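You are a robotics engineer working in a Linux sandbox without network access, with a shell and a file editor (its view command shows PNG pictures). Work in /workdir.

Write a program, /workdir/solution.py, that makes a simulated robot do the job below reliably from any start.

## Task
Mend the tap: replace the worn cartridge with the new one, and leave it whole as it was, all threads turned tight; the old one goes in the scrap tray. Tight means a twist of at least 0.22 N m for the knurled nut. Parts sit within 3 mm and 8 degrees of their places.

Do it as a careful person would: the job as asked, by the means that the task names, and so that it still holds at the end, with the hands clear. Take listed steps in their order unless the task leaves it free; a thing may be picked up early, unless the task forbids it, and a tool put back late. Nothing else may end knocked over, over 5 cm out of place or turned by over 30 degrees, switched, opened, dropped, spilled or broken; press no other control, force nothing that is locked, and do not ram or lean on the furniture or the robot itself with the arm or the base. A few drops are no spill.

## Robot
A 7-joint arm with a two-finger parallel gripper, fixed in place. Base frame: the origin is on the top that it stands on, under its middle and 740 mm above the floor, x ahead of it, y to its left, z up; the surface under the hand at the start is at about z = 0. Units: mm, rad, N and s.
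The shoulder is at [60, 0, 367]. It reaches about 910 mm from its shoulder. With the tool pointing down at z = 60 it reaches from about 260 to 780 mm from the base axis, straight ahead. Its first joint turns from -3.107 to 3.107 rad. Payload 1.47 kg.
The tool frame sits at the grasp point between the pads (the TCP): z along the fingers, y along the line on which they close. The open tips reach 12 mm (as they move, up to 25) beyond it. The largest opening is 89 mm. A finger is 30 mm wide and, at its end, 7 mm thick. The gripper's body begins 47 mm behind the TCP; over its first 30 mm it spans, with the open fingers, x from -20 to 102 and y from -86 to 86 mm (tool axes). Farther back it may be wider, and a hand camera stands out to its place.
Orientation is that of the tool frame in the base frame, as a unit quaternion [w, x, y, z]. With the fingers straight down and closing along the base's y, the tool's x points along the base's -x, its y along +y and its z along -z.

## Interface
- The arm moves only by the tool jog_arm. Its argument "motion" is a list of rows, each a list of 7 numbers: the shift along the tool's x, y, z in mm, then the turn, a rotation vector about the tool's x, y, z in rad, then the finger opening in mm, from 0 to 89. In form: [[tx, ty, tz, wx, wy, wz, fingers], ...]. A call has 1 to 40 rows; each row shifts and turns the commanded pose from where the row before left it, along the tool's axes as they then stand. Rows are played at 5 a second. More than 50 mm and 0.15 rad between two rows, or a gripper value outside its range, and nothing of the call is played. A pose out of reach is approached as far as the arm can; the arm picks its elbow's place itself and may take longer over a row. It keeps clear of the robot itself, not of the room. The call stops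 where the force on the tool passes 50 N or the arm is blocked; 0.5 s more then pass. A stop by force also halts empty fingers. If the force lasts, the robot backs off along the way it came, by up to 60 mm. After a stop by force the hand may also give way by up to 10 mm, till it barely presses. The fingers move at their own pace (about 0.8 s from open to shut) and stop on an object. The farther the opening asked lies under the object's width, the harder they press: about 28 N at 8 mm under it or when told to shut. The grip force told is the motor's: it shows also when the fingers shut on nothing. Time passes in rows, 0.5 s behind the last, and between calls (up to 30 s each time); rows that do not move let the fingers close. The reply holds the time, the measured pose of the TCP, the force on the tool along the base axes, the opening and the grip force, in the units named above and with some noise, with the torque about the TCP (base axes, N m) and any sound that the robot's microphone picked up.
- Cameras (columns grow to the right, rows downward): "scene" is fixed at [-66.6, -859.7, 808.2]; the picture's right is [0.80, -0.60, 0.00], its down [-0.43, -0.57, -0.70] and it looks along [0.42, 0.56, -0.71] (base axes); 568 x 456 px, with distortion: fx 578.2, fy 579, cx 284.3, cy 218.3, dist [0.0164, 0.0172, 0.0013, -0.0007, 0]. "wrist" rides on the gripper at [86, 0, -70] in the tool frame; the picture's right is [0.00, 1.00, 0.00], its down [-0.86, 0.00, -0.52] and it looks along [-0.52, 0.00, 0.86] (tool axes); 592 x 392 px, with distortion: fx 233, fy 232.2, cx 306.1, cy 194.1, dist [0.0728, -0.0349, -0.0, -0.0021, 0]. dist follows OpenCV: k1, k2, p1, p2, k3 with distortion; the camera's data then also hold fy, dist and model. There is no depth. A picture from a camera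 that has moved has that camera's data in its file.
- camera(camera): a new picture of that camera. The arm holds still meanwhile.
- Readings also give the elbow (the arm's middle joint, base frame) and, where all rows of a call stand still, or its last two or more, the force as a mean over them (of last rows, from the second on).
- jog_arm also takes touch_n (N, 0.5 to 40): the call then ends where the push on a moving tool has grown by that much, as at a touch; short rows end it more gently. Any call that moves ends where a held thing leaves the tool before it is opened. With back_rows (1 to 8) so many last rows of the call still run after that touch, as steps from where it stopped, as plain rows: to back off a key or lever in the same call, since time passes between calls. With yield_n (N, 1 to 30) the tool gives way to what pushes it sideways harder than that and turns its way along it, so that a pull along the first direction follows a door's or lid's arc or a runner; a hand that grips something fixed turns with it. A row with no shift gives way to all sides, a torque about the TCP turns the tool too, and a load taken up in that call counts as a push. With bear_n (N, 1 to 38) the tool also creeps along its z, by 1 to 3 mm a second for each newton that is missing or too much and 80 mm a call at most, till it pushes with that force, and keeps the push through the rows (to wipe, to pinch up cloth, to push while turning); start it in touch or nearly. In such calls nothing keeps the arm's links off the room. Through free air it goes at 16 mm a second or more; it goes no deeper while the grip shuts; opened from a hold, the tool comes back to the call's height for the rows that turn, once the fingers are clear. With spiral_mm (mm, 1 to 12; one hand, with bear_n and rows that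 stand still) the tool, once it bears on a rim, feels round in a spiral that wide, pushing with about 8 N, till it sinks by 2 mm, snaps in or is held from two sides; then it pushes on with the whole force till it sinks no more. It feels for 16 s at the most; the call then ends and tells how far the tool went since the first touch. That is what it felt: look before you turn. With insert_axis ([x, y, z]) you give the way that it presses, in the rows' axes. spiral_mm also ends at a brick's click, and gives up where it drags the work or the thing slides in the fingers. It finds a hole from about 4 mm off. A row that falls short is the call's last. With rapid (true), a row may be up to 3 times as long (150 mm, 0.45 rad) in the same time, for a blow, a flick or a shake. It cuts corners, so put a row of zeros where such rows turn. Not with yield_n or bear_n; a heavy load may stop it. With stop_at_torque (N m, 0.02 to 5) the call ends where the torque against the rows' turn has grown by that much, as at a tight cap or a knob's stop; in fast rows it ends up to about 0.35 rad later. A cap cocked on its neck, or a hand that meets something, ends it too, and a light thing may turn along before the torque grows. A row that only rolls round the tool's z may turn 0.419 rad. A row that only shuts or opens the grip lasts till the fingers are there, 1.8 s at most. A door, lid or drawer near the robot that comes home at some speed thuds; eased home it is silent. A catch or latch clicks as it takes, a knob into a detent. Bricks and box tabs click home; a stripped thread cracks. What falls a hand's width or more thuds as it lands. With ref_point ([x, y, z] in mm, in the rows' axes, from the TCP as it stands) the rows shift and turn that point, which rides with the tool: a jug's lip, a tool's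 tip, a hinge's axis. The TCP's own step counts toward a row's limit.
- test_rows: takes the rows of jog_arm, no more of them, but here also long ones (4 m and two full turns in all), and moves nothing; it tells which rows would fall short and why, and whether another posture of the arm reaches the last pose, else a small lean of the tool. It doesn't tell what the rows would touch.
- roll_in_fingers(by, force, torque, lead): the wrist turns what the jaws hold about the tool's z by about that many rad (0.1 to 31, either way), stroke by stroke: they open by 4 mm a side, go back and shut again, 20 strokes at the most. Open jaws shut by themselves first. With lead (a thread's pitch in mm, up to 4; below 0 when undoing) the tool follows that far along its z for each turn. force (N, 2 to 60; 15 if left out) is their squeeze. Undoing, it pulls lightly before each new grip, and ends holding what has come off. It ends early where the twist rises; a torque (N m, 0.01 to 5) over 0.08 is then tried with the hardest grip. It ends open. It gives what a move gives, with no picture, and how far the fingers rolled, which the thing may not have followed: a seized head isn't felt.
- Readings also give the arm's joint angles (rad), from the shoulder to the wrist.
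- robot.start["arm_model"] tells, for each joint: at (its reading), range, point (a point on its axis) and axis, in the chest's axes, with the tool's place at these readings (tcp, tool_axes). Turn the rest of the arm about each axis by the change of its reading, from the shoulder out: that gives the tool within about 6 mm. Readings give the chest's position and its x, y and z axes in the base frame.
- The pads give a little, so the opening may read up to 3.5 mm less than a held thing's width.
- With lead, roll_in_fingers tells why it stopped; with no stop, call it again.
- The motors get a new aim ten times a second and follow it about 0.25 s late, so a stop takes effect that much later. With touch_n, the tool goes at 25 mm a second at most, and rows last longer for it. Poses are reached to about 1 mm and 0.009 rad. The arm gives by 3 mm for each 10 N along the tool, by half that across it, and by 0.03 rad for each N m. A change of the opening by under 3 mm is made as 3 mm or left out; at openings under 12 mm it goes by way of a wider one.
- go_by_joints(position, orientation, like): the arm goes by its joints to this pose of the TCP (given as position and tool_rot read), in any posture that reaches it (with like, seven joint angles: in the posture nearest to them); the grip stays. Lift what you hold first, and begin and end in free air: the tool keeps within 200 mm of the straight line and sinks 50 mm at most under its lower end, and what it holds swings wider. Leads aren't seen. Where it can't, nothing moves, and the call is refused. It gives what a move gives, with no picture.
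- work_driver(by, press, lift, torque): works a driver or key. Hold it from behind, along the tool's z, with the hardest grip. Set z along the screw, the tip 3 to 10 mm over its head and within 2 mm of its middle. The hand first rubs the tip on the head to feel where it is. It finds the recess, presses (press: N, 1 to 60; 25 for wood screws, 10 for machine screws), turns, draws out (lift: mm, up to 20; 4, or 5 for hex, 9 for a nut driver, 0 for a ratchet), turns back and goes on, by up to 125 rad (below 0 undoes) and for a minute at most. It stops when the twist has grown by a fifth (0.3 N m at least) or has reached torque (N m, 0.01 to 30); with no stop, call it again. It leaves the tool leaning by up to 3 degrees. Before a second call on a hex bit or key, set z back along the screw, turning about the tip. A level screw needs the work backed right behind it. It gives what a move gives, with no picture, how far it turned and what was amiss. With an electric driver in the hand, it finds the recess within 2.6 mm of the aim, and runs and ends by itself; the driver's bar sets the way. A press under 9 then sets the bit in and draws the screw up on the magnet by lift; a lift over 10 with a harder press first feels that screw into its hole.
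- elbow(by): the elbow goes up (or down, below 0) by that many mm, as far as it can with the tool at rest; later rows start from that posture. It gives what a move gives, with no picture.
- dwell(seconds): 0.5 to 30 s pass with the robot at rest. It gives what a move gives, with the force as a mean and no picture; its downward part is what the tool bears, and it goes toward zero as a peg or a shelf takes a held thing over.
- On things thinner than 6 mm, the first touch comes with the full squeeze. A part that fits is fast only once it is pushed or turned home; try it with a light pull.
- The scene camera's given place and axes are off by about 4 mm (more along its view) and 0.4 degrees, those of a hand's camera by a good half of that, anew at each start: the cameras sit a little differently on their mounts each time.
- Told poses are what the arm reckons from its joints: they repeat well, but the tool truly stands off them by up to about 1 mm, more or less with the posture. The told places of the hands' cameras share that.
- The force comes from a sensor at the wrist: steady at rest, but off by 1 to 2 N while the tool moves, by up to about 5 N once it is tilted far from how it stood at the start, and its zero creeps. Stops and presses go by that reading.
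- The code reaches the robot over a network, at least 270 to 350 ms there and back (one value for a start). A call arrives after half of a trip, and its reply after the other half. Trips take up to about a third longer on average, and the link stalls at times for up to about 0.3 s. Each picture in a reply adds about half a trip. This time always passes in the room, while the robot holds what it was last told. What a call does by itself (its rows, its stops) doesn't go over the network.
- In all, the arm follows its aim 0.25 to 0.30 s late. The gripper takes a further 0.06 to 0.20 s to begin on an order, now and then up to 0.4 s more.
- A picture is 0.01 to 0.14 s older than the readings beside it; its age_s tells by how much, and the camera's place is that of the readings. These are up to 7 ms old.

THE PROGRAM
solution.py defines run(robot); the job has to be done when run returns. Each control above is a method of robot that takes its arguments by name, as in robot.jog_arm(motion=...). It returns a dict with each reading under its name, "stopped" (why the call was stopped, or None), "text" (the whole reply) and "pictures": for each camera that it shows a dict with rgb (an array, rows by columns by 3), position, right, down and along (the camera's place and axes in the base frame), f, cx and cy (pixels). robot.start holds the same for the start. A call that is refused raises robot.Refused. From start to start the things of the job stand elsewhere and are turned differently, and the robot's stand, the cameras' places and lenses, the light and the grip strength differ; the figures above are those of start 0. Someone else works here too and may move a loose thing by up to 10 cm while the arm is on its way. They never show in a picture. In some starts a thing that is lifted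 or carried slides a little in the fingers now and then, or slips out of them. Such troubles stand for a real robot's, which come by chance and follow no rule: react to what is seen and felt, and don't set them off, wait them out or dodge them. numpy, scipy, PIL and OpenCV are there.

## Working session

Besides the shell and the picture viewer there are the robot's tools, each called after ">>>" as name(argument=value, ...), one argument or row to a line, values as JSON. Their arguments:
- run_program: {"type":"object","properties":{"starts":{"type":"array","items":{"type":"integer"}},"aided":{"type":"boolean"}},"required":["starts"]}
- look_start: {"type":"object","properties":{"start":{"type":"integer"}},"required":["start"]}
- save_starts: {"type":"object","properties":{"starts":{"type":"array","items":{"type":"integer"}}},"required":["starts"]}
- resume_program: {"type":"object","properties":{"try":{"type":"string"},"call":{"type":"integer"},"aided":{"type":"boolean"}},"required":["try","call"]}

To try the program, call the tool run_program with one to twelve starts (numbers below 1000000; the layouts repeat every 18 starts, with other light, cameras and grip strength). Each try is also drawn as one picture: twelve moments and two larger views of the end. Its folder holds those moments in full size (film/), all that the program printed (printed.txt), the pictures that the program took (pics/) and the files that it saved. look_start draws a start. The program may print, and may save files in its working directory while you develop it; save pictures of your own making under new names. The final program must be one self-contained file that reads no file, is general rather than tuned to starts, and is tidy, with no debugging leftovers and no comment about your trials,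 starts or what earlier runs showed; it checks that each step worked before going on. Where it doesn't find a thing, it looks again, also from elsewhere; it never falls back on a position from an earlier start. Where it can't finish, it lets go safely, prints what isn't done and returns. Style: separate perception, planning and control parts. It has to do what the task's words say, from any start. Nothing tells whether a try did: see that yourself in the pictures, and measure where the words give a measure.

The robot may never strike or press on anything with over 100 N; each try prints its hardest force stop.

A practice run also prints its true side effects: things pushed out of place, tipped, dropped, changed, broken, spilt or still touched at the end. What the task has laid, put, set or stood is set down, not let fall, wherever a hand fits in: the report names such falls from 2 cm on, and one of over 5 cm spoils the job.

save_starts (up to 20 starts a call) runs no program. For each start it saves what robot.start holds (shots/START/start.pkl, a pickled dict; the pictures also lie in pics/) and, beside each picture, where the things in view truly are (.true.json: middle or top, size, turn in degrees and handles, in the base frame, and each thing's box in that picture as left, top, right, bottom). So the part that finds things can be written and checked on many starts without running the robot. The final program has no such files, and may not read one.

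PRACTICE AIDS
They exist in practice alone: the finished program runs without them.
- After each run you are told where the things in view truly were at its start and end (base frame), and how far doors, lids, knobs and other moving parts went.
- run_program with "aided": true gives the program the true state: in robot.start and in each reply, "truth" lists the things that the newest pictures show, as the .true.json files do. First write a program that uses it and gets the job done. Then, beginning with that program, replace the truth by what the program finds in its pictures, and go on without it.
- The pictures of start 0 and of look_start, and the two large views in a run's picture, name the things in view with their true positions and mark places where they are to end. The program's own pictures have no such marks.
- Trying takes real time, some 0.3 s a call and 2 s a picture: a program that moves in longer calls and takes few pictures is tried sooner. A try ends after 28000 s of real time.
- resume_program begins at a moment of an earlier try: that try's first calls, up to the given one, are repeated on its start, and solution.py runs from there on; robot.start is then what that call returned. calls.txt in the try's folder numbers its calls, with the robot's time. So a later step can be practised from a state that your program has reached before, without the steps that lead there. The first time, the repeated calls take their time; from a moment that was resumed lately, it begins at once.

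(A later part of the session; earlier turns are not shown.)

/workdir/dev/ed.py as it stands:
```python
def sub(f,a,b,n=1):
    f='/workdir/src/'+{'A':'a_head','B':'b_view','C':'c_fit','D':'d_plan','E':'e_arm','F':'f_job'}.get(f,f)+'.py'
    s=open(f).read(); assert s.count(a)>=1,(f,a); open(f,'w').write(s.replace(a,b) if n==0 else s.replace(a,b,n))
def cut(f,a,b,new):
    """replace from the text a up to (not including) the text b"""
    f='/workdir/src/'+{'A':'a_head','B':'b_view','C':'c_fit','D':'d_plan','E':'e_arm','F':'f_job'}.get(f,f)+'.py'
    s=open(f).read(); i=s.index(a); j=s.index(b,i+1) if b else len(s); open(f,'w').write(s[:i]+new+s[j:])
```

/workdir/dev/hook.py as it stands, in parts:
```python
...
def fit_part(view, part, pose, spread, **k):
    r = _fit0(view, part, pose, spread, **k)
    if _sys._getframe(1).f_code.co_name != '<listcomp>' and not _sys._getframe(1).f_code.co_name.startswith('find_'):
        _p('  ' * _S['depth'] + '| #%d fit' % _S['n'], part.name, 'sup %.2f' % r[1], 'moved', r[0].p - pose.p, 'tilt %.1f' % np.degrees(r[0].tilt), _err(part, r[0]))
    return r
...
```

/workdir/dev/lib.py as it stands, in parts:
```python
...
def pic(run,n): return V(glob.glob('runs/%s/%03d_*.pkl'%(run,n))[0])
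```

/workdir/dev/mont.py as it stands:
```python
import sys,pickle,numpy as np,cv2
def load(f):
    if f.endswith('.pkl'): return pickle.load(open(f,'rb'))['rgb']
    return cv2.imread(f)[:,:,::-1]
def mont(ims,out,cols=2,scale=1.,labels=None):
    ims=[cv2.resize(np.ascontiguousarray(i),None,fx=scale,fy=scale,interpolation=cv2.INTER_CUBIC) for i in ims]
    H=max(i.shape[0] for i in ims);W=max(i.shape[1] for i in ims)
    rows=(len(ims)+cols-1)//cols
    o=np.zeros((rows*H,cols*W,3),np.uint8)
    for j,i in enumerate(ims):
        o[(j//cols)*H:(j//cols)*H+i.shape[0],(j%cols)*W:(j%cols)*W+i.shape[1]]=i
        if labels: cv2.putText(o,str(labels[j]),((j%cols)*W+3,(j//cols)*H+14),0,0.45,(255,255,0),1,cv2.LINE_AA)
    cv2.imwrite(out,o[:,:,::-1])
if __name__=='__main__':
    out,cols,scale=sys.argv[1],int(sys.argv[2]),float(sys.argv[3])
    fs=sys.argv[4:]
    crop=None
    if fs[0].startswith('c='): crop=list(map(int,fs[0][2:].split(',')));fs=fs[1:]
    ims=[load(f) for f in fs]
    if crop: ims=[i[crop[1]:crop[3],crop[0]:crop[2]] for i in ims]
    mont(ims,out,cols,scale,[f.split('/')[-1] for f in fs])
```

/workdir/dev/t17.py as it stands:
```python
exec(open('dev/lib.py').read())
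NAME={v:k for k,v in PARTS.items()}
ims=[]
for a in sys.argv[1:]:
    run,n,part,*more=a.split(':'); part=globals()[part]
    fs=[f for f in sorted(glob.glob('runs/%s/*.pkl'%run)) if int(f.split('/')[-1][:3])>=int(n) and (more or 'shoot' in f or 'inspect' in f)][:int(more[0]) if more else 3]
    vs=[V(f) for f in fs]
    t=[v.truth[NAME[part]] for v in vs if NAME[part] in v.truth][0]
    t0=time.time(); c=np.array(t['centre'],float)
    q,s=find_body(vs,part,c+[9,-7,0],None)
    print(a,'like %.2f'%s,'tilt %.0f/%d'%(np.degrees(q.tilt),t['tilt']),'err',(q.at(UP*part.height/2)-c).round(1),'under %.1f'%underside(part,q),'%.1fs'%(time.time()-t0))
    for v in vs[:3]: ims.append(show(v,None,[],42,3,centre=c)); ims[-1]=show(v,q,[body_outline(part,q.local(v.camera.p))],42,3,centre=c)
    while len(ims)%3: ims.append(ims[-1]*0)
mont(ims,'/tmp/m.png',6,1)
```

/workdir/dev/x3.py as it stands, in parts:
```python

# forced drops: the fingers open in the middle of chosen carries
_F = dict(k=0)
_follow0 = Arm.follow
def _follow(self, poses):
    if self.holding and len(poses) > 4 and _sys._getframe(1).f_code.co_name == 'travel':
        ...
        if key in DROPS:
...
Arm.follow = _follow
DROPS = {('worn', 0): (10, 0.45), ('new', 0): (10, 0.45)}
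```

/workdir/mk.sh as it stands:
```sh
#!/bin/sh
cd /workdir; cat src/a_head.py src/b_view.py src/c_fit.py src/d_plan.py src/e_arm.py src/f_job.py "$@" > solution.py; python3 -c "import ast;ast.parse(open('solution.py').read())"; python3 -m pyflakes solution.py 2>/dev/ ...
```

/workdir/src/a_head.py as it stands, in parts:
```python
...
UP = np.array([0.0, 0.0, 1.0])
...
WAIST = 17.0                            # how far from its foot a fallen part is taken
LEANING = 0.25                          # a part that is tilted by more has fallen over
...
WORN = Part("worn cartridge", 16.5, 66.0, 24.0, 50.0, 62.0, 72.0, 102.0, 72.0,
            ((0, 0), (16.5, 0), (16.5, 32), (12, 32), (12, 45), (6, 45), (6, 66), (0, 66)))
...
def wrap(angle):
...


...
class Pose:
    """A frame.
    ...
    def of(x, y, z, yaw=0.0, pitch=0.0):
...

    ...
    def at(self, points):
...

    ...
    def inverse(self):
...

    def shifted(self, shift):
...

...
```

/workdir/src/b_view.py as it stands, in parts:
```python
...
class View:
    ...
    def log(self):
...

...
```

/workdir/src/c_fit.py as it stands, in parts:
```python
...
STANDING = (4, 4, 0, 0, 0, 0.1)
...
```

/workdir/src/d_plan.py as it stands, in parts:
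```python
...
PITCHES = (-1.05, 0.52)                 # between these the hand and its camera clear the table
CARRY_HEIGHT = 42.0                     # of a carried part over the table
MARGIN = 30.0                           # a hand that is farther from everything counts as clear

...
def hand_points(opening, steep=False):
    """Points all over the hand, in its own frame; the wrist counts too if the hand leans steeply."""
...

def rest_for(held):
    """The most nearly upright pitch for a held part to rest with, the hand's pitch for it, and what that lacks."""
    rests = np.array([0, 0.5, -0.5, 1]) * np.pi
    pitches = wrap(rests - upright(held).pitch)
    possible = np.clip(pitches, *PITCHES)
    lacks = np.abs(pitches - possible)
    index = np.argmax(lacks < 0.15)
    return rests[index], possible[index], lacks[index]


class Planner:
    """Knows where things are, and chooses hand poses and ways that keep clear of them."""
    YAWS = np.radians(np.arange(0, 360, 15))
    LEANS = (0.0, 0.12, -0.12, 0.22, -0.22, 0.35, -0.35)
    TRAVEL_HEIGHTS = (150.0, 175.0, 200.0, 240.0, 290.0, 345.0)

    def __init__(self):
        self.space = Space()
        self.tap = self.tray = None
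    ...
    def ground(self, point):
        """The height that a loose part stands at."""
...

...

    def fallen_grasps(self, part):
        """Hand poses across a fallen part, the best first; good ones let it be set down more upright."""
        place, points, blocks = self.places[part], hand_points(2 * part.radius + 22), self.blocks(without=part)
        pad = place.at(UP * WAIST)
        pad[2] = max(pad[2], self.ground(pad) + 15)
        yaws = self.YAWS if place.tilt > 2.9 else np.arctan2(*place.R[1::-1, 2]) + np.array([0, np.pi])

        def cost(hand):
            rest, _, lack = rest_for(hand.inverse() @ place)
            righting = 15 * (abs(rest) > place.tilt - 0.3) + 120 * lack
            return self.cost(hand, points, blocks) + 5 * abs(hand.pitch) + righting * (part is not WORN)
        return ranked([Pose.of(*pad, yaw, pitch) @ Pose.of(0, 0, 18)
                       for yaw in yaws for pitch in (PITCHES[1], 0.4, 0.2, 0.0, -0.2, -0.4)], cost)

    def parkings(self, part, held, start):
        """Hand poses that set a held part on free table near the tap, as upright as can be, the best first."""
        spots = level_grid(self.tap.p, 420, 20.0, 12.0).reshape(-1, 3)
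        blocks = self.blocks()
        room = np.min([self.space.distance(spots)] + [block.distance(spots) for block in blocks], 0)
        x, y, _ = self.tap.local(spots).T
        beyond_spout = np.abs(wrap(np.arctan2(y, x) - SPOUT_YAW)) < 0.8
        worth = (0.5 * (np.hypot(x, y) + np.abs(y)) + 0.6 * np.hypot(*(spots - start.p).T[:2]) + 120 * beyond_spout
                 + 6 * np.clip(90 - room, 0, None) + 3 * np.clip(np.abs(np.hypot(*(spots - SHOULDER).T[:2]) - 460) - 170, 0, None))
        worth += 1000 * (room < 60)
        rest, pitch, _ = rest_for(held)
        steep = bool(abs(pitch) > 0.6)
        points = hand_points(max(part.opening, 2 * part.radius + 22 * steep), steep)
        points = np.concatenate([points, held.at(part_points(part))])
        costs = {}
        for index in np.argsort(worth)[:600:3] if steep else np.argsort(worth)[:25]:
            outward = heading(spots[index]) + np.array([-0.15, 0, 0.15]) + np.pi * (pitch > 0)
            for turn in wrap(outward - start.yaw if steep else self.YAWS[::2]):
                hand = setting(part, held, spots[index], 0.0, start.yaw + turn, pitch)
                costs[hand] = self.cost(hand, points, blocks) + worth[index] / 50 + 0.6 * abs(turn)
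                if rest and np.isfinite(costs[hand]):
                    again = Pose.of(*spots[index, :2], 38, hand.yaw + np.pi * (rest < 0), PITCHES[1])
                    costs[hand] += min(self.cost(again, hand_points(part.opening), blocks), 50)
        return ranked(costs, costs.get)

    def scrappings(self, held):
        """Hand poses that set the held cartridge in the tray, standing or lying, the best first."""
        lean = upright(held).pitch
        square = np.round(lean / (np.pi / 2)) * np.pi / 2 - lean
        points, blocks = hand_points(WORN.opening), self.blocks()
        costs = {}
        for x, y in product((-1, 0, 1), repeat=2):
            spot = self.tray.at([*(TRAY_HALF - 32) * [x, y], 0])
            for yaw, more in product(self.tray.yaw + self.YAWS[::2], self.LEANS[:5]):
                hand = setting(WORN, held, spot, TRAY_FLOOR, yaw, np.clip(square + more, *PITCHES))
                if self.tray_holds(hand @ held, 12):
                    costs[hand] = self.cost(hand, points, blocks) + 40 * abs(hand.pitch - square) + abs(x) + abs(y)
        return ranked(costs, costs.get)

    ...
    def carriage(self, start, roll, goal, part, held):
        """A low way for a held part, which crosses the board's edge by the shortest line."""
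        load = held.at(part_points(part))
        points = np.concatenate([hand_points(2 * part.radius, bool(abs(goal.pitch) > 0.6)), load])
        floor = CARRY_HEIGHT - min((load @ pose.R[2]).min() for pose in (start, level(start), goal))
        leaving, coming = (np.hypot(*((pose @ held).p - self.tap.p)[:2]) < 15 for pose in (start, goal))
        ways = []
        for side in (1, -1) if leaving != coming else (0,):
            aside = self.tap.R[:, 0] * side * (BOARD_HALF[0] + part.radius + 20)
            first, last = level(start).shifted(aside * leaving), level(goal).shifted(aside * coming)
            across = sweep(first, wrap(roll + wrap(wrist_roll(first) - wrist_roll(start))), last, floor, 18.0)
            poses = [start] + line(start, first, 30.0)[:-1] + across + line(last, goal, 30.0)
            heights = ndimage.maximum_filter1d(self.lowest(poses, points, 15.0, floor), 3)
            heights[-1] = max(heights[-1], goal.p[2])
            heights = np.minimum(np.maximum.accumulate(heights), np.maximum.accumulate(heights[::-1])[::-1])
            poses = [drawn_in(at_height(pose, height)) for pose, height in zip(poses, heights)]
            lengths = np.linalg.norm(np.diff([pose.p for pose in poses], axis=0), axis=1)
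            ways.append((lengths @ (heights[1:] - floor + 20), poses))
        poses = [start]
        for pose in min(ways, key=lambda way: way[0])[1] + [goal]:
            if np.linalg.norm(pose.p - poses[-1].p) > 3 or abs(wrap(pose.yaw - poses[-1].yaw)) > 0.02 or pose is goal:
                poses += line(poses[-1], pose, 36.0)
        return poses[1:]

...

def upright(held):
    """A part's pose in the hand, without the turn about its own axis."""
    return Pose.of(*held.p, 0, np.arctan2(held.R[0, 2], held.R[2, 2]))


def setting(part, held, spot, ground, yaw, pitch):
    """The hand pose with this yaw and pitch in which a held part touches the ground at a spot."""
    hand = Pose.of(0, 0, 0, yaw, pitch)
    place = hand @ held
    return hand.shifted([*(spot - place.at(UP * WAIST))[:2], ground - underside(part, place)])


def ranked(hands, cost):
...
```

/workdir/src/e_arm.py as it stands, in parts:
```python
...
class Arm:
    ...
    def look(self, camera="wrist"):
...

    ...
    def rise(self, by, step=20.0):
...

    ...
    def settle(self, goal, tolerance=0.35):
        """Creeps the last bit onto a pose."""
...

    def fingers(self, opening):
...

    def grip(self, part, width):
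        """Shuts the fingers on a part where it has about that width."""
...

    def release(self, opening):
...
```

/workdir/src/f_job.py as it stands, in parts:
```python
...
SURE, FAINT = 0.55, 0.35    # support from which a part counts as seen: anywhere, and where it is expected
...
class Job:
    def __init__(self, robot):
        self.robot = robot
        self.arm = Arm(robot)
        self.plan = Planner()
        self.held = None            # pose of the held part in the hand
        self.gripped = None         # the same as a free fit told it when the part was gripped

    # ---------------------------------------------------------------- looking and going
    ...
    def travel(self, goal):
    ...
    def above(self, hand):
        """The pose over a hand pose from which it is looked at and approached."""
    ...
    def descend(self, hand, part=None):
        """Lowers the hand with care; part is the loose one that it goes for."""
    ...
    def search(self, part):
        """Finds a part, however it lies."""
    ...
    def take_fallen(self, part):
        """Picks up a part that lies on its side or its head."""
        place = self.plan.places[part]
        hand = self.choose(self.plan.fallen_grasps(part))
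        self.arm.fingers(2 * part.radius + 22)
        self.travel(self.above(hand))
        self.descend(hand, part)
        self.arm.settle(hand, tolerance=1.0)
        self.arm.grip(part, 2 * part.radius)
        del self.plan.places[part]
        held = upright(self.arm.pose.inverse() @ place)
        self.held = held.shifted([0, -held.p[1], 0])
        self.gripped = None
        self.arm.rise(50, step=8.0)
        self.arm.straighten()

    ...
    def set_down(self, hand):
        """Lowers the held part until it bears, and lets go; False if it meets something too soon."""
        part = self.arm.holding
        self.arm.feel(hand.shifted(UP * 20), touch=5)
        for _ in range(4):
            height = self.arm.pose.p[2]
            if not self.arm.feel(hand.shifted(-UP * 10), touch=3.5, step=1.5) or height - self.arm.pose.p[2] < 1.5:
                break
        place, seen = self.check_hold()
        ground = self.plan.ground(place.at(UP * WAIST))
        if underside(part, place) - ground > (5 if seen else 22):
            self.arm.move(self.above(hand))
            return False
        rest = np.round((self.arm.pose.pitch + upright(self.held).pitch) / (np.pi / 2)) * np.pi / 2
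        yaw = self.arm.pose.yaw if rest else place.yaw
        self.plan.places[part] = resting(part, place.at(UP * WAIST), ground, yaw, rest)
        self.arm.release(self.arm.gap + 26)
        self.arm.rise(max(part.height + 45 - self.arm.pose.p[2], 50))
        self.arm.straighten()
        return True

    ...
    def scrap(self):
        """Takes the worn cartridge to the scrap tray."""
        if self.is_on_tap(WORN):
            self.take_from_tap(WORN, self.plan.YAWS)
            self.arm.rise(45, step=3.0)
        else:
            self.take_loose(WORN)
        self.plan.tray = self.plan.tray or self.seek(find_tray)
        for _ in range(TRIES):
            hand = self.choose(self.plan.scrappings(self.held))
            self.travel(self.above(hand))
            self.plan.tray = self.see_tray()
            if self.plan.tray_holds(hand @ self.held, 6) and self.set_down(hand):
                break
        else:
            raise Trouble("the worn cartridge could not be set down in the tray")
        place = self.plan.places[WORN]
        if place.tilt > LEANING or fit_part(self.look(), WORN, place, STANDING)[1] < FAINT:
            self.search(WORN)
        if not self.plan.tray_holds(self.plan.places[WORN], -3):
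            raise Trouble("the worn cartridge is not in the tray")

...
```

```bash
cd /workdir; cat > dev/v.py <<'E'
exec(open('dev/lib.py').read())
run=sys.argv[1]
ims=[pic(run,int(n)).rgb.astype(np.uint8) for n in sys.argv[2:]]
mont(ims,'/tmp/m.png',2,1,sys.argv[2:])
E
python3 dev/v.py 030_start106 18 19 20 21; grep -n -B3 -A3 "force on the tool passed\|force passed\|stop: .*50" runs/030_start103/log.txt | cut -c1-200 | head -30; grep -n "stop:" runs/030_start103/log.txt | grep -v TOUCH | cut -c1-200
```

```text
306-        -> [406.6 -53.1  91.1] y-15 p-0 r0.1
307-    | stop: stopped in row 8: TOUCH [406.1 -53.8 144.3] [0.1 0.  0.7] 28.4
308-    press t=797 24
309:      | stop: stopped in row 4: the force on the tool passed its limit at 50 N (the  [407.  -54.1 143.1] [0.6 0.  0.1] 28.0
310-      | heard: snap
311-    height_on_tap t=803 dome cover
312-      | #71 fit dome cover sup 0.82 moved [0.  0.  0.2] tilt 0.0 err [-0.7 -1.   0.2] -104deg tilt 0
80:    | stop: it has come off its thread and is still held [406.2 -53.3 129.2] [ 0.4  0.1 -0.3] 46.8
263:    | stop: the twist at the wrist rose to the torque asked for [406.  -53.3 118.6] [ 0.2  0.  -0.1] 69.6
309:      | stop: stopped in row 4: the force on the tool passed its limit at 50 N (the  [407.  -54.1 143.1] [0.6 0.  0.1] 28.0
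```

View /tmp/m.png

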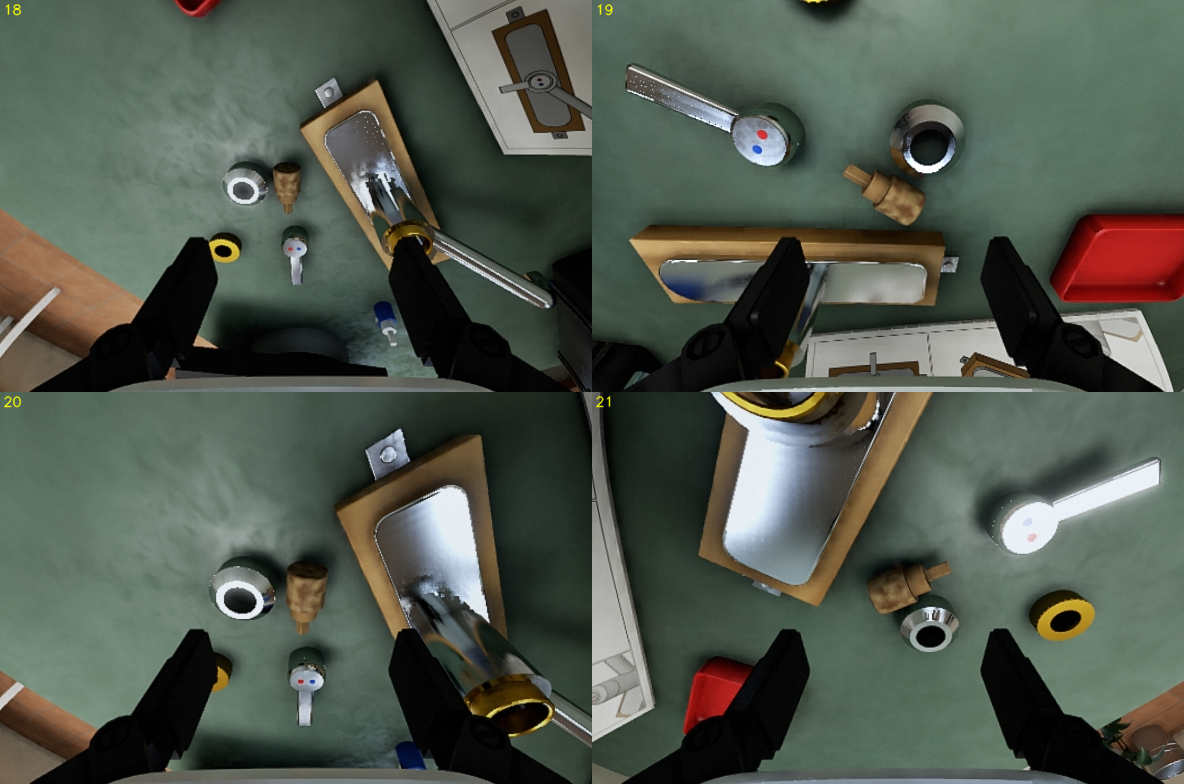

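```bash
cd /workdir; cat > /tmp/e.py <<'E'
exec(open('/workdir/dev/ed.py').read())
cut('D','def rest_for(','class Planner','''def lengthwise(held):
    """Whether a part is held by its two ends."""
    return abs(held.R[1, 2]) > 0.7


def span(part, held):
    """The width of a fallen part between the pads."""
    return part.height if lengthwise(held) else 2 * part.radius


def lean_of(held):
    """The pitch of a part in the hand."""
    return np.pi / 2 if lengthwise(held) else np.arctan2(held.R[0, 2], held.R[2, 2])


def rest_for(held):
    """The most nearly upright pitch for a held part to rest with, the hand's pitch for it, and what that lacks."""
    rests = np.pi * np.array([0.5] if lengthwise(held) else [0, 0.5, -0.5, 1])
    pitches = wrap(rests - lean_of(held))
    possible = np.clip(pitches, *PITCHES)
    lacks = np.abs(pitches - possible)
    index = np.argmax(lacks < 0.15)
    return rests[index], possible[index], lacks[index]


''')
cut('D','def upright(held)','def setting(','')
sub('D','lean = upright(held).pitch','lean = lean_of(held)')
cut('D','    def fallen_grasps(','    def parkings(','''    def fallen_grasps(self, part):
        """Hand poses across a fallen part or along it, the best first; good ones let it be set down more upright."""
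        place, blocks = self.places[part], self.blocks(without=part)
        axis = np.arctan2(*place.R[1::-1, 2])
        holds = [(min(WAIST, part.height / 2 + 3), yaw) for yaw in (self.YAWS if place.tilt > 2.9 else (axis, axis + np.pi))]
        if abs(place.R[2, 2]) < 0.3:
            holds += [(part.height / 2, axis + turn) for turn in (-np.pi / 2, np.pi / 2)]
        hands = []
        for (height, yaw), pitch in product(holds, (PITCHES[1], 0.4, 0.2, 0.0, -0.2, -0.4, -0.6)):
            pad = place.at(UP * height)
            hands.append(Pose.of(*pad[:2], max(pad[2], self.ground(pad) + 15), yaw, pitch) @ Pose.of(0, 0, 18))

        def cost(hand):
            held = hand.inverse() @ place
            rest, _, lack = rest_for(held)
            righting = 15 * (abs(rest) > place.tilt - 0.3) + 120 * lack
            return (self.cost(hand, hand_points(span(part, held) + PLAY), blocks) + 5 * abs(hand.pitch)
                    + 10 * lengthwise(held) + righting * (part is not WORN))
        return ranked(hands, cost)

''')
sub('D','''MARGIN = 30.0 ''','''PLAY = 15.0                             # by how much the fingers stand wider than a fallen part
MARGIN = 30.0 ''')
sub('D','''        points = hand_points(max(part.opening, 2 * part.radius + 22 * steep), steep)
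''','''        points = hand_points(max(part.opening, span(part, held) + 22 * steep), steep)
''')
sub('D','''                    again = Pose.of(*spots[index, :2], 38, hand.yaw + np.pi * (rest < 0), PITCHES[1])
''','''                    again = Pose.of(*spots[index, :2], 38, np.arctan2(*(hand @ held).R[1::-1, 2]), PITCHES[1])
''')
sub('D','''    def scrappings(self, held):''','''    def scrappings(self, held, start):''')
sub('D','''        points, blocks = hand_points(WORN.opening), self.blocks()
        costs = {}
        for x, y''','''        points, blocks = hand_points(span(WORN, held) + PLAY), self.blocks()
        costs = {}
        for x, y''')
sub('D','''                    costs[hand] = self.cost(hand, points, blocks) + 40 * abs(hand.pitch - square) + abs(x) + abs(y)
''','''                    costs[hand] = (self.cost(hand, points, blocks) + 40 * abs(hand.pitch - square)
                                   + 3 * (abs(x) + abs(y)) + abs(wrap(yaw - start.yaw)))
''')
sub('D','''hand_points(2 * part.radius, bool(''','''hand_points(span(part, held), bool(''')
sub('F','self.plan.scrappings(self.held)','self.plan.scrappings(self.held, self.arm.pose)')
cut('F','''        self.arm.fingers(2 * part.radius + 22)''','''        self.gripped = None
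        self.arm.rise(50''','''        width = span(part, hand.inverse() @ place)
        self.arm.fingers(width + PLAY)
        self.travel(self.above(hand))
        self.arm.settle(self.above(hand), tolerance=1.0)
        self.descend(hand, part)
        self.arm.settle(hand, tolerance=1.0)
        self.arm.grip(part, width)
        del self.plan.places[part]
        held = self.arm.pose.inverse() @ place
        self.held = held.shifted([0, -held.at(UP * part.height / 2)[1], 0])
''')
cut('F','''        rest = np.round((self.arm.pose.pitch''','''        self.arm.rise(max(part.height + 45''','''        self.plan.places[part] = place if place.tilt > LEANING else Pose.of(*place.at(UP * WAIST)[:2], ground, place.yaw)
        self.arm.release(self.arm.gap + (PLAY if part is WORN else 26))
''')
sub('F','''        place = self.plan.places[WORN]
        if place.tilt > LEANING or fit_part(self.look(), WORN, place, STANDING)[1] < FAINT:
            self.search(WORN)
''','''        self.search(WORN)
''')
E
python3 /tmp/e.py; grep -n "upright(" src/*.py
python3 - <<'E'
s=open('/workdir/dev/x3.py').read()
s=s.replace("DROPS = {('worn', 0): (10, 0.45), ('new', 0): (10, 0.45)}","DROPS = {('worn', 0): (10, 0.45), ('new', 0): (25, 0.52)}")
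open('/workdir/dev/x3.py','w').write(s)
E
cat > dev/lg.sh <<'E'
#!/bin/sh
# lg.sh run from to
sed -n "/$2/,/$3/p" /workdir/runs/$1/log.txt | cut -c1-170 | grep -v "is_on_tap\|-> False\|-> True\|travel t\|RAISED\|| way\|choose t\|check_hold t\|note_grip t\|inspect t\|spot t"
E
chmod +x dev/lg.sh; ./mk.sh dev/hook.py dev/x3.py
```

```text
(no output)
```

>>> run_program(
  starts=[106,101],
  aided=true,
)

```text
start 106: the program ran to its end; ended at 893 s after 318 calls; force stops 0; side effects: none; picture: runs/031_start106/film.png
truly, at the start (base frame, mm): new cartridge middle [210.0, -112.0, 33.0], turned -170.0 degrees; dome cover middle [442.0, -18.0, 104.0], turned -135.0 degrees; tap handle middle [423.0, 2.0, 138.0], turned -135.0 degrees; scrap top [657.0, 234.0, 4.0], turned -133.0 degrees; tool box lid middle [318.0, -530.0, 167.0], turned to -0.0 degrees (shut 0.0, open 105.0)
truly, at the end (base frame, mm): dome cover middle [442.0, -18.0, 104.0], turned -165.0 degrees; tap handle middle [422.0, 1.0, 138.0], turned -132.0 degrees; worn cartridge middle [663.0, 260.0, 19.0], turned 166.0 degrees; scrap top [660.0, 239.0, 4.0], turned -133.0 degrees; tap leaflet middle [728.0, -12.0, 133.0], turned -124.0 degrees; scrap tray middle [660.0, 239.0, 13.0], turned -133.0 degrees
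truly, parts that move: tool box lid turns from 0 (shut) to 105 (open) degrees: -0 at the start, -0 to -0 on the way, -0 at the end
Mishap: the worn cartridge slipped out of the fingers.
Mishap: the worn cartridge slipped out of the fingers.
Mishap: the new cartridge slipped out of the fingers.
The tap is mended.
t 892.4 looks 82 cpu 71

start 101: the program ran to its end; ended at 1377 s after 481 calls; force stops 0; side effects: none; picture: runs/031_start101/film.png
truly, at the start (base frame, mm): new cartridge middle [578.0, -9.0, 33.0], turned 134.0 degrees; dome cover middle [583.0, 195.0, 104.0], turned -135.0 degrees; tap handle middle [564.0, 214.0, 138.0], turned -135.0 degrees; scrap top [632.0, 419.0, 4.0], turned -146.0 degrees; tool box lid middle [459.0, -317.0, 167.0], turned to -0.0 degrees (shut 0.0, open 105.0); tool box middle [460.0, -318.0, 62.0], turned -135.0 degrees
truly, at the end (base frame, mm): new cartridge middle [571.0, 19.0, 33.0], turned 128.0 degrees; knurled nut middle [404.0, 374.0, 8.0], turned 23.0 degrees; dome cover middle [663.0, 75.0, 14.0], turned -165.0 degrees; tap handle middle [457.0, 288.0, 16.0], turned -75.0 degrees; worn cartridge middle [623.0, 421.0, 37.0], turned -124.0 degrees; scrap top [632.0, 419.0, 4.0], turned -146.0 degrees; scrap tray middle [632.0, 419.0, 13.0], turned -146.0 degrees; tap leaflet middle [983.0, 259.0, 133.0], turned -144.0 degrees
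truly, parts that move: tool box lid turns from 0 (shut) to 105 (open) degrees: -0 at the start, -0 to -0 on the way, -0 at the end
Mishap: the worn cartridge slipped out of the fingers.
Mishap: the new cartridge was not found.
Mishap: the new cartridge slipped out of the fingers.
Mishap: the new cartridge was not found.
Mishap: the new cartridge was not found.
Mishap: the new cartridge was not found.
Gave up fitting the new cartridge: the new cartridge was not found.
Not done: fitting the new cartridge; tightening the nut; pressing on the dome cover; pressing on the handle.
t 1376.8 looks 191 cpu 163
```

```bash
cd /workdir; dev/lg.sh 031_start106 "scrap t=" fit_nut | grep -v "fit new"; echo ======; dev/lg.sh 031_start101 "fit_cartridge t=" XXX | grep -v "fit new\|find new\|strays \[\]" | head -60
```

```text
  scrap t=287
    take_from_tap t=287 worn cartridge 
      reach_round t=287 worn cartridge 
        | #17 fit worn cartridge sup 0.20 moved [-0.1 -0.7  0. ] tilt 0.0 err [-0.1 -0.5  0. ] 0deg tilt 0
        | #17 fit worn cartridge sup 0.29 moved [ 1.6 -0.9  0.7] tilt 2.3 err [ 1.6 -0.3  0.7] 0deg tilt 0
        held [  0.4   0.1 -62.8] y150 p-0 r0.5 gap 23.6
      -> [637.7 216.2  66.8] y166 p-0 r-2.5
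FORCED DROP worn cartridge [389.2  42.1 145.9]
      | heard: thud
PRINT Mishap: the worn cartridge slipped out of the fingers.
  recover t=324 
    fallen_onto_tap t=329 worn cartridge [389.1  42.1 145.8] y-12 p26 r0.3
    search t=329 worn cartridge
      | #18 find worn cartridge (200, 0.0) sup 0.67 [380.1  38.2   0. ] err [-0.8 -0.4  0.1] -124deg tilt 0
        | #19 body worn cartridge [380.1  38.2   0. ] sup 0.71 tilt 1 TRUE (0, array([ 0.6, -1.3,  0.2]))
  scrap t=350
    take_loose t=350 worn cartridge
      take_standing t=350 worn cartridge
          -> [381.   38.6  62. ] y135 p-0 r-2.2
        | #22 fit worn cartridge sup 0.94 moved [-0.4  0.  -0. ] tilt 0.0 err [0.  0.2 0. ] -124deg tilt 0
        | #23 fit worn cartridge sup 0.78 moved [ 0.1 -0.1  0. ] tilt 0.0 err [-0.   0.3 -0. ] -124deg tilt 0
        | #24 fit worn cartridge sup 0.78 moved [ 0.7 -0.   0. ] tilt 0.0 err [-0.5 -0.2  0. ] -124deg tilt 0
          | #25 fit worn cartridge sup 0.65 moved [-0.1  0.3  0. ] tilt 0.0 err [-0.2 -0.5  0. ] -124deg tilt 0
          | #25 fit worn cartridge sup 0.65 moved [ 0.  -0.   0.7] tilt 1.8 err [-0.2 -0.5  0.7] -124deg tilt 0
          held [ -0.5   0.  -62. ] y-135 p0 r-0.8 gap 23.6
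        | stop: stopped in row 6: the held thing left the tool [380.7  39.3 102.2] [0.  0.3 0.1] 12.8
PRINT Mishap: the worn cartridge slipped out of the fingers.
  recover t=371 
    fallen_onto_tap t=374 worn cartridge [380.7  39.3 102.2] y135 p-0 r-2.2
    search t=374 worn cartridge
      | #26 find worn cartridge (200, 0.0) sup 0.31 [411.3  74.8   0. ] err [ 2.6 -6.4 17. ] -51deg tilt 90
      | #26 strays [[401.0, 71.0]] TRUE [409.0, 82.0, 16.0]
        | #27 body worn cartridge [400.7  71.3   0. ] sup 0.72 tilt 90 TRUE (90, array([ 1.2, -1. , -0.7]))
  scrap t=399
    take_loose t=399 worn cartridge
      take_fallen t=399 worn cartridge
          -> [410.2  81.   33.3] y141 p-0 r-2.2
      -> [660.5 256.4  37.8] y166 p13 r-2.5
    see_tray t=426
      -> [656. 238.   0.] y52 p-0 r-0.5
    set_down t=426 [660.5 256.4  37.8] y166 p13 r-2.5
      | stop: stopped in row 16: TOUCH [660.5 255.7  37.2] [0.1 0.4 0.5] 66.1
      | stop: stopped in row 3: TOUCH [661.3 256.1  37.2] [0.  0.4 0.8] 66.1
    search t=439 worn cartridge
      | #31 find worn cartridge (200, 0.0) sup 0.22 [527.3  85.8  -0. ] err [-187.8 -113.6   14.6] -76deg tilt 90
      | #31 strays [[656.0, 247.0]] TRUE [663.0, 260.0, 19.0]
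        | #32 body worn cartridge [656.4 247.2   0. ] sup 0.70 tilt 90 TRUE (90, array([ 0.3, -0.2,  0.8]))
  fit_cartridge t=466
    put_on t=466 new cartridge
      take_loose t=466 new cartridge
        see_lug t=466
            ROLL 0.642 [-145.0, -82.0, 565.9]
            | #35 find new cartridge (130, 0.0) sup 0.76 [ 209.1 -113.1   -0. ] err [-1.1 -0.4 -0. ] -100deg tilt 0
          | #35 lug 0.04 err [-1.1 -0.4 -0. ] 130deg tilt 0
            | #36 find new cartridge (130, 0.0) sup 0.84 [ 209.9 -113.1    0. ] err [ 0.1 -0.5  0. ] -100deg tilt 0
          | #36 lug 0.71 err [ 0.1 -0.5  0. ] 2deg tilt 0
        take_standing t=484 new cartridge
            -> [ 211.7 -114.2   61.9] y-33 p7 r-0.1
            held [  5.1  -0.5 -61.4] y135 p5 r0.8 gap 23.9
FORCED DROP new cartridge [ 234.8 -108.5  131.4]
PRINT Mishap: the new cartridge slipped out of the fingers.
  recover t=515 
    fallen_onto_tap t=520 new cartridge [ 234.9 -108.7  131.5] y-29 p30 r-0.0
    search t=520 new cartridge
      | #41 find new cartridge (200, 0.0) sup 0.91 [ 232.3 -110.8   -0. ] err [-0.8 -0.8 -0. ] -104deg tilt 0
          ROLL -1.367 [-11.1, -94.0, 640.0]
        | #42 body new cartridge [ 232.3 -110.8   -0. ] sup 0.77 tilt 0 TRUE (0, array([-0.2, -1.7, -0.3]))
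  fit_cartridge t=543
    put_on t=543 new cartridge
      take_loose t=543 new cartridge
        see_lug t=543
            | #45 find new cartridge (130, 0.0) sup 0.81 [ 232.2 -110.5    0. ] err [-1.  -0.6  0. ] -104deg tilt 0
          | #45 lug 0.04 err [-1.  -0.6  0. ] 132deg tilt 0
            | #46 find new cartridge (130, 0.0) sup 0.91 [ 232.5 -110.8   -0. ] err [ 0.9 -0.2 -0. ] -104deg tilt 0
          | #46 lug 0.98 err [ 0.9 -0.2 -0. ] -2deg tilt 0
        take_standing t=558 new cartridge
            -> [ 232.5 -110.8   62. ] y-33 p-0 r0.0
            held [ -0.4  -0.2 -61.9] y135 p-0 r0.8 gap 23.9
        | #51 slide new cartridge sup 0.82 moved [ 0.4 -0.1  0.5] tilt 0.4 err [-0.3 -0.2 -1.1] -8deg tilt 0
        | #52 slide new cartridge sup 0.62 moved [ 0.7 -0.   0.9] tilt 0.3 err [-0.5  0.  -0.4] -8deg tilt 0
      sink t=592 new cartridge
        | stop: stopped in row 37: TOUCH [443.3 -16.9 139.7] [-0.2  0.1  1.4] 23.6
          | #53 slide new cartridge sup 0.44 moved [-0.2  0.  -0.4] tilt 0.9 err [-0.9 -0.7 -2.2] -8deg tilt 3
        wiggle t=600 0.096
        | stop: stopped in row 6: TOUCH [444.1 -17.1 139.5] [-0.1  0.5  0.8] 23.6
          | #54 slide new cartridge sup 0.44 moved [0.2 0.  0.2] tilt 0.4 err [-0.2  0.2 -1.8] -8deg tilt 4
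        wiggle t=605 -0.192
        | stop: stopped in row 8: TOUCH [443.1 -17.5 134.5] [0.  0.1 1.2] 23.6
          | #55 slide new cartridge sup 0.49 moved [-0.9  0.2 -1. ] tilt 0.5 err [-2.1  0.1 -3.1] -8deg tilt 2
        -> [442.7 -17.9  72.6] y129 p0 r-2.3
  fit_nut t=616
======
  fit_cartridge t=401
    put_on t=401 new cartridge
      take_loose t=401 new cartridge
        search t=401 new cartridge
            | #36 body new cartridge [622.5 232.9   0. ] sup 0.02 tilt 177 TRUE (0, array([ 37.8, 215.3,  -0.6]))
            | #39 body new cartridge [544.5 155.3   0. ] sup 0.01 tilt 94 TRUE (0, array([-10.8, 150.8,  -9.9]))
            | #42 body new cartridge [661.5 271.7   0. ] sup 0.00 tilt 85 TRUE (0, array([100.9, 283.4, -17.9]))
              ROLL -1.566 [232.1, -67.9, 599.8]
            | #45 body new cartridge [505.6 116.5   0. ] sup 0.00 tilt 106 TRUE (0, array([-88.2, 118.9, -16.2]))
            | #52 body new cartridge [576.2 -10.1   0. ] sup 0.44 tilt 1 TRUE (0, array([-1.8, -1.1, -0.9]))
              ROLL -1.506 [301.1, -69.1, 528.1]
            | #61 body new cartridge [583.5 194.1  70. ] sup 0.01 tilt 90 TRUE (0, array([  4.5, 183.8,  53.8]))
PRINT Mishap: the new cartridge was not found.
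  recover t=578 
  fit_cartridge t=584
    put_on t=584 new cartridge
      take_loose t=584 new cartridge
        search t=584 new cartridge
            | #65 body new cartridge [578.2  -5.6  -0. ] sup 0.47 tilt 1 TRUE (0, array([-1.5, -1.2, -0. ]))
            | #69 body new cartridge [622.5 232.9   0. ] sup 0.03 tilt 8 TRUE (0, array([ 14. , 211.6,   0.9]))
            | #72 body new cartridge [544.5 155.3   0. ] sup 0.01 tilt 94 TRUE (0, array([-10.8, 151. , -10. ]))
            | #75 body new cartridge [661.5 271.7   0. ] sup 0.00 tilt 87 TRUE (0, array([101. , 282.8, -17.3]))
            | #78 body new cartridge [505.6 116.5   0. ] sup 0.00 tilt 135 TRUE (0, array([-61.7, 121. ,  -8.8]))
            | #91 body new cartridge [583.5 194.1  70. ] sup 0.00 tilt 91 TRUE (0, array([  4.2, 189.1,  61.1]))
        see_lug t=759
          | #94 lug 0.48 err [-0.5 -0.3  0. ] -4deg tilt 0
        take_standing t=769 new cartridge
            -> [578.2 -11.6  61.9] y-35 p7 r0.6
            held [  4.9   0.2 -61.5] y75 p-2 r1.8 gap 23.6
FORCED DROP new cartridge [590.7   7.2 130.9]
PRINT Mishap: the new cartridge slipped out of the fingers.
  recover t=796 
    fallen_onto_tap t=801 new cartridge [590.1   7.4 130.6] y-21 p30 r0.4
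    search t=801 new cartridge
        | #100 body new cartridge [569.9  17.9  -0. ] sup 0.35 tilt 1 TRUE (0, array([-2.1, -0.9, -1.5]))
      | #102 strays [[574.0, 15.0]] TRUE [571.0, 19.0, 33.0]
      | #103 strays [[574.0, 11.0]] TRUE [571.0, 19.0, 33.0]
      | #105 strays [[572.0, 26.0]] TRUE [571.0, 19.0, 33.0]
        | #107 body new cartridge [622.5 232.9   0. ] sup 0.00 tilt 91 TRUE (0, array([ 32.5, 196.9,  -3.6]))
        | #110 body new cartridge [544.5 155.3   0. ] sup 0.00 tilt 90 TRUE (0, array([ -4.7, 119.8, -11.6]))
        | #113 body new cartridge [661.5 271.7   0. ] sup 0.00 tilt 85 TRUE (0, array([107.9, 255.1, -17.3]))
          ROLL -1.534 [234.1, -77.0, 596.0]
        | #116 body new cartridge [505.6 116.5   0. ] sup 0.00 tilt 88 TRUE (0, array([-67.6,  79.9, -18.1]))
      | #119 strays [[562.0, 25.0]] TRUE [571.0, 19.0, 33.0]
      | #122 strays [[572.0, 14.0]] TRUE [571.0, 19.0, 33.0]
      | #124 strays [[562.0, 29.0]] TRUE [571.0, 19.0, 33.0]
        | #129 body new cartridge [583.5 194.1  70. ] sup 0.01 tilt 90 TRUE (0, array([  9.2, 153.9,  57.2]))
PRINT Mishap: the new cartridge was not found.
  recover t=996 
  fit_cartridge t=1003
    put_on t=1003 new cartridge
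      take_loose t=1003 new cartridge
        search t=1003 new cartridge
          | #132 strays [[572.0, 26.0]] TRUE [571.0, 19.0, 33.0]
            | #133 body new cartridge [571.5  26.1   0. ] sup 0.39 tilt 1 TRUE (0, array([-1.2, -0.9, -0.9]))
              ROLL -1.546 [324.2, -48.0, 495.9]
            | #137 body new cartridge [622.5 232.9   0. ] sup 0.04 tilt 7 TRUE (0, array([ 20.9, 183.4,   1.4]))
            | #140 body new cartridge [544.5 155.3   0. ] sup 0.01 tilt 94 TRUE (0, array([ -4. , 122.5, -10.3]))
            | #143 body new cartridge [661.5 271.7   0. ] sup 0.00 tilt 88 TRUE (0, array([108.3, 254.5, -16.9]))
            | #146 body new cartridge [505.6 116.5   0. ] sup 0.00 tilt 89 TRUE (0, array([-67.2,  79.8, -17.7]))
```

```bash
cd /workdir; sed -i 's/q,s=find_body(vs,part,c+\[9,-7,0\],None)/q,s=find_body(vs,part,c*[1,1,0]+[9,-7,0])/' dev/t17.py; cat >> dev/t17.py <<'E'
E
sed -i "s/    for v in vs\[:3\]: ims/    print('   ',[round(Edges(v,q,[body_outline(part,q.local(v.camera.p))],2).support(q),2) for v in vs],[round(float(v.sample(colour_of(v,part),v.project(q.at(skin_points(part)))[None]).mean()),2) for v in vs])\n    for v in vs[:3]: ims/" dev/t17.py; python3 dev/t17.py 031_start101:100:NEW 031_start101:52:NEW 031_start101:65:NEW 031_start106:42:NEW; cp /tmp/m.png /tmp/m2.png; python3 dev/v.py 031_start101 100 101 102 99;  sed -n 1,32p runs/031_start101/log.txt | cut -c1-150
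```

```text
031_start101:100:NEW like 0.35 tilt 0/0 err [-2.1 -0.9 -1.4] under -1.5 2.6s
    [np.float64(0.47), np.float64(0.7), np.float64(0.29)] [0.38, 0.7, 0.22]
031_start101:52:NEW like 0.43 tilt 0/0 err [-1.7 -1.1 -0.7] under -0.8 2.5s
    [np.float64(0.55), np.float64(0.61), np.float64(0.54)] [0.1, 0.69, 0.59]
031_start101:65:NEW like 0.49 tilt 0/0 err [-1.5 -1.3 -0.1] under -0.2 2.4s
    [np.float64(0.67), np.float64(0.67), np.float64(0.5)] [0.6, 0.74, 0.1]
031_start106:42:NEW like 0.76 tilt 0/0 err [-0.2 -1.7 -0.3] under -0.4 2.4s
    [np.float64(0.75), np.float64(0.81), np.float64(0.71)] [0.7, 0.85, 0.72]
run t=0
  survey t=0
    travel t=0 [559.6 209.9 345. ] y136 p-0 r-2.0
    travel t=14 [621.1 331.2 345. ] y62 p-0 r-0.5
    travel t=18 [419. 165. 345.] y-2 p-0 r0.5
    travel t=22 [574. 196. 250.] y56 p-0 r-0.6
    travel t=26 [574. 196. 195.] y136 p-0 r-2.0
    spot t=32 new cartridge   420
      | #6 find new cartridge (420, 0.0) sup 0.22 [598.3  -0.7   0. ] err [ -8.9 -21.6  -0. ] -44deg tilt 0
      | #6 find new cartridge (420, 4.0) sup 0.19 [599.8  -8.3   4. ] err [-15.2 -17.2   4. ] -44deg tilt 0
      | #6 find new cartridge (420, 21.4) sup 0.43 [570.9   4.7  21.4] err [14.6 -6.4 21.4] -44deg tilt 0
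      | #6 find new cartridge (420, 0.0) sup 0.29 [579.    3.6   0. ] err [  8.  -11.3   0. ] -44deg tilt 0
      | #6 find new cartridge (420, 4.0) sup 0.47 [546.2  79.8   4. ] err [ 84.6 -43.    4.1] -44deg tilt 0
      | #6 find new cartridge (420, 21.4) sup 0.24 [584.5  25.2  21.4] err [ 19.1 -30.6  21.4] -44deg tilt 0
      | #6 find new cartridge (420, 0.0) sup 0.00 None 
      | #6 find new cartridge (420, 4.0) sup 0.00 None 
      | #6 find new cartridge (420, 21.4) sup 0.00 None 
      | #6 find new cartridge (420, 0.0) sup 0.26 [577.3  -1.2  -0. ] err [ 5.9 -6.6  0. ] -44deg tilt 0
      | #6 find new cartridge (420, 4.0) sup 0.19 [578.1   3.4   4. ] err [  8.5 -10.5   4. ] -44deg tilt 0
      | #6 find new cartridge (420, 21.4) sup 0.28 [581.   15.3  21.4] err [ 14.6 -21.   21.4] -44deg tilt 0
      | #6 find new cartridge (420, 0.0) sup 0.29 [655.3 117.8  -0. ] err [  32.8 -146.3   -0.1] -44deg tilt 0
      | #6 find new cartridge (420, 4.0) sup 0.25 [653.4 119.9   4. ] err [  35.7 -146.5    4. ] -44deg tilt 0
      | #6 find new cartridge (420, 21.4) sup 0.18 [649.2 123.6  21.4] err [  41.2 -146.3   21.4] -44deg tilt 0
      -> False
  pull_off t=32 handle
    take_from_tap t=32 handle 
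      reach_round t=32 handle 
        travel t=37 [583.3 194.4 206.5] y-45 p-0 r1.1
      note_grip t=47 handle [583.3 194.4 122. ] y135 p-0 r-2.0
        | #7 fit handle sup 0.72 moved [ 0.2 -0.2  0. ] tilt 0.0 err [ 0.2 -0.5 -0. ] -1deg tilt 0
        | #7 fit handle sup 0.81 moved [ 0.6 -0.5  0.2] tilt 0.6 err [ 0.8 -0.5  0.2] -1deg tilt 0
        held [ -0.5   0.1 -29.9] y180 p-0 r0.0 gap 39.6
```

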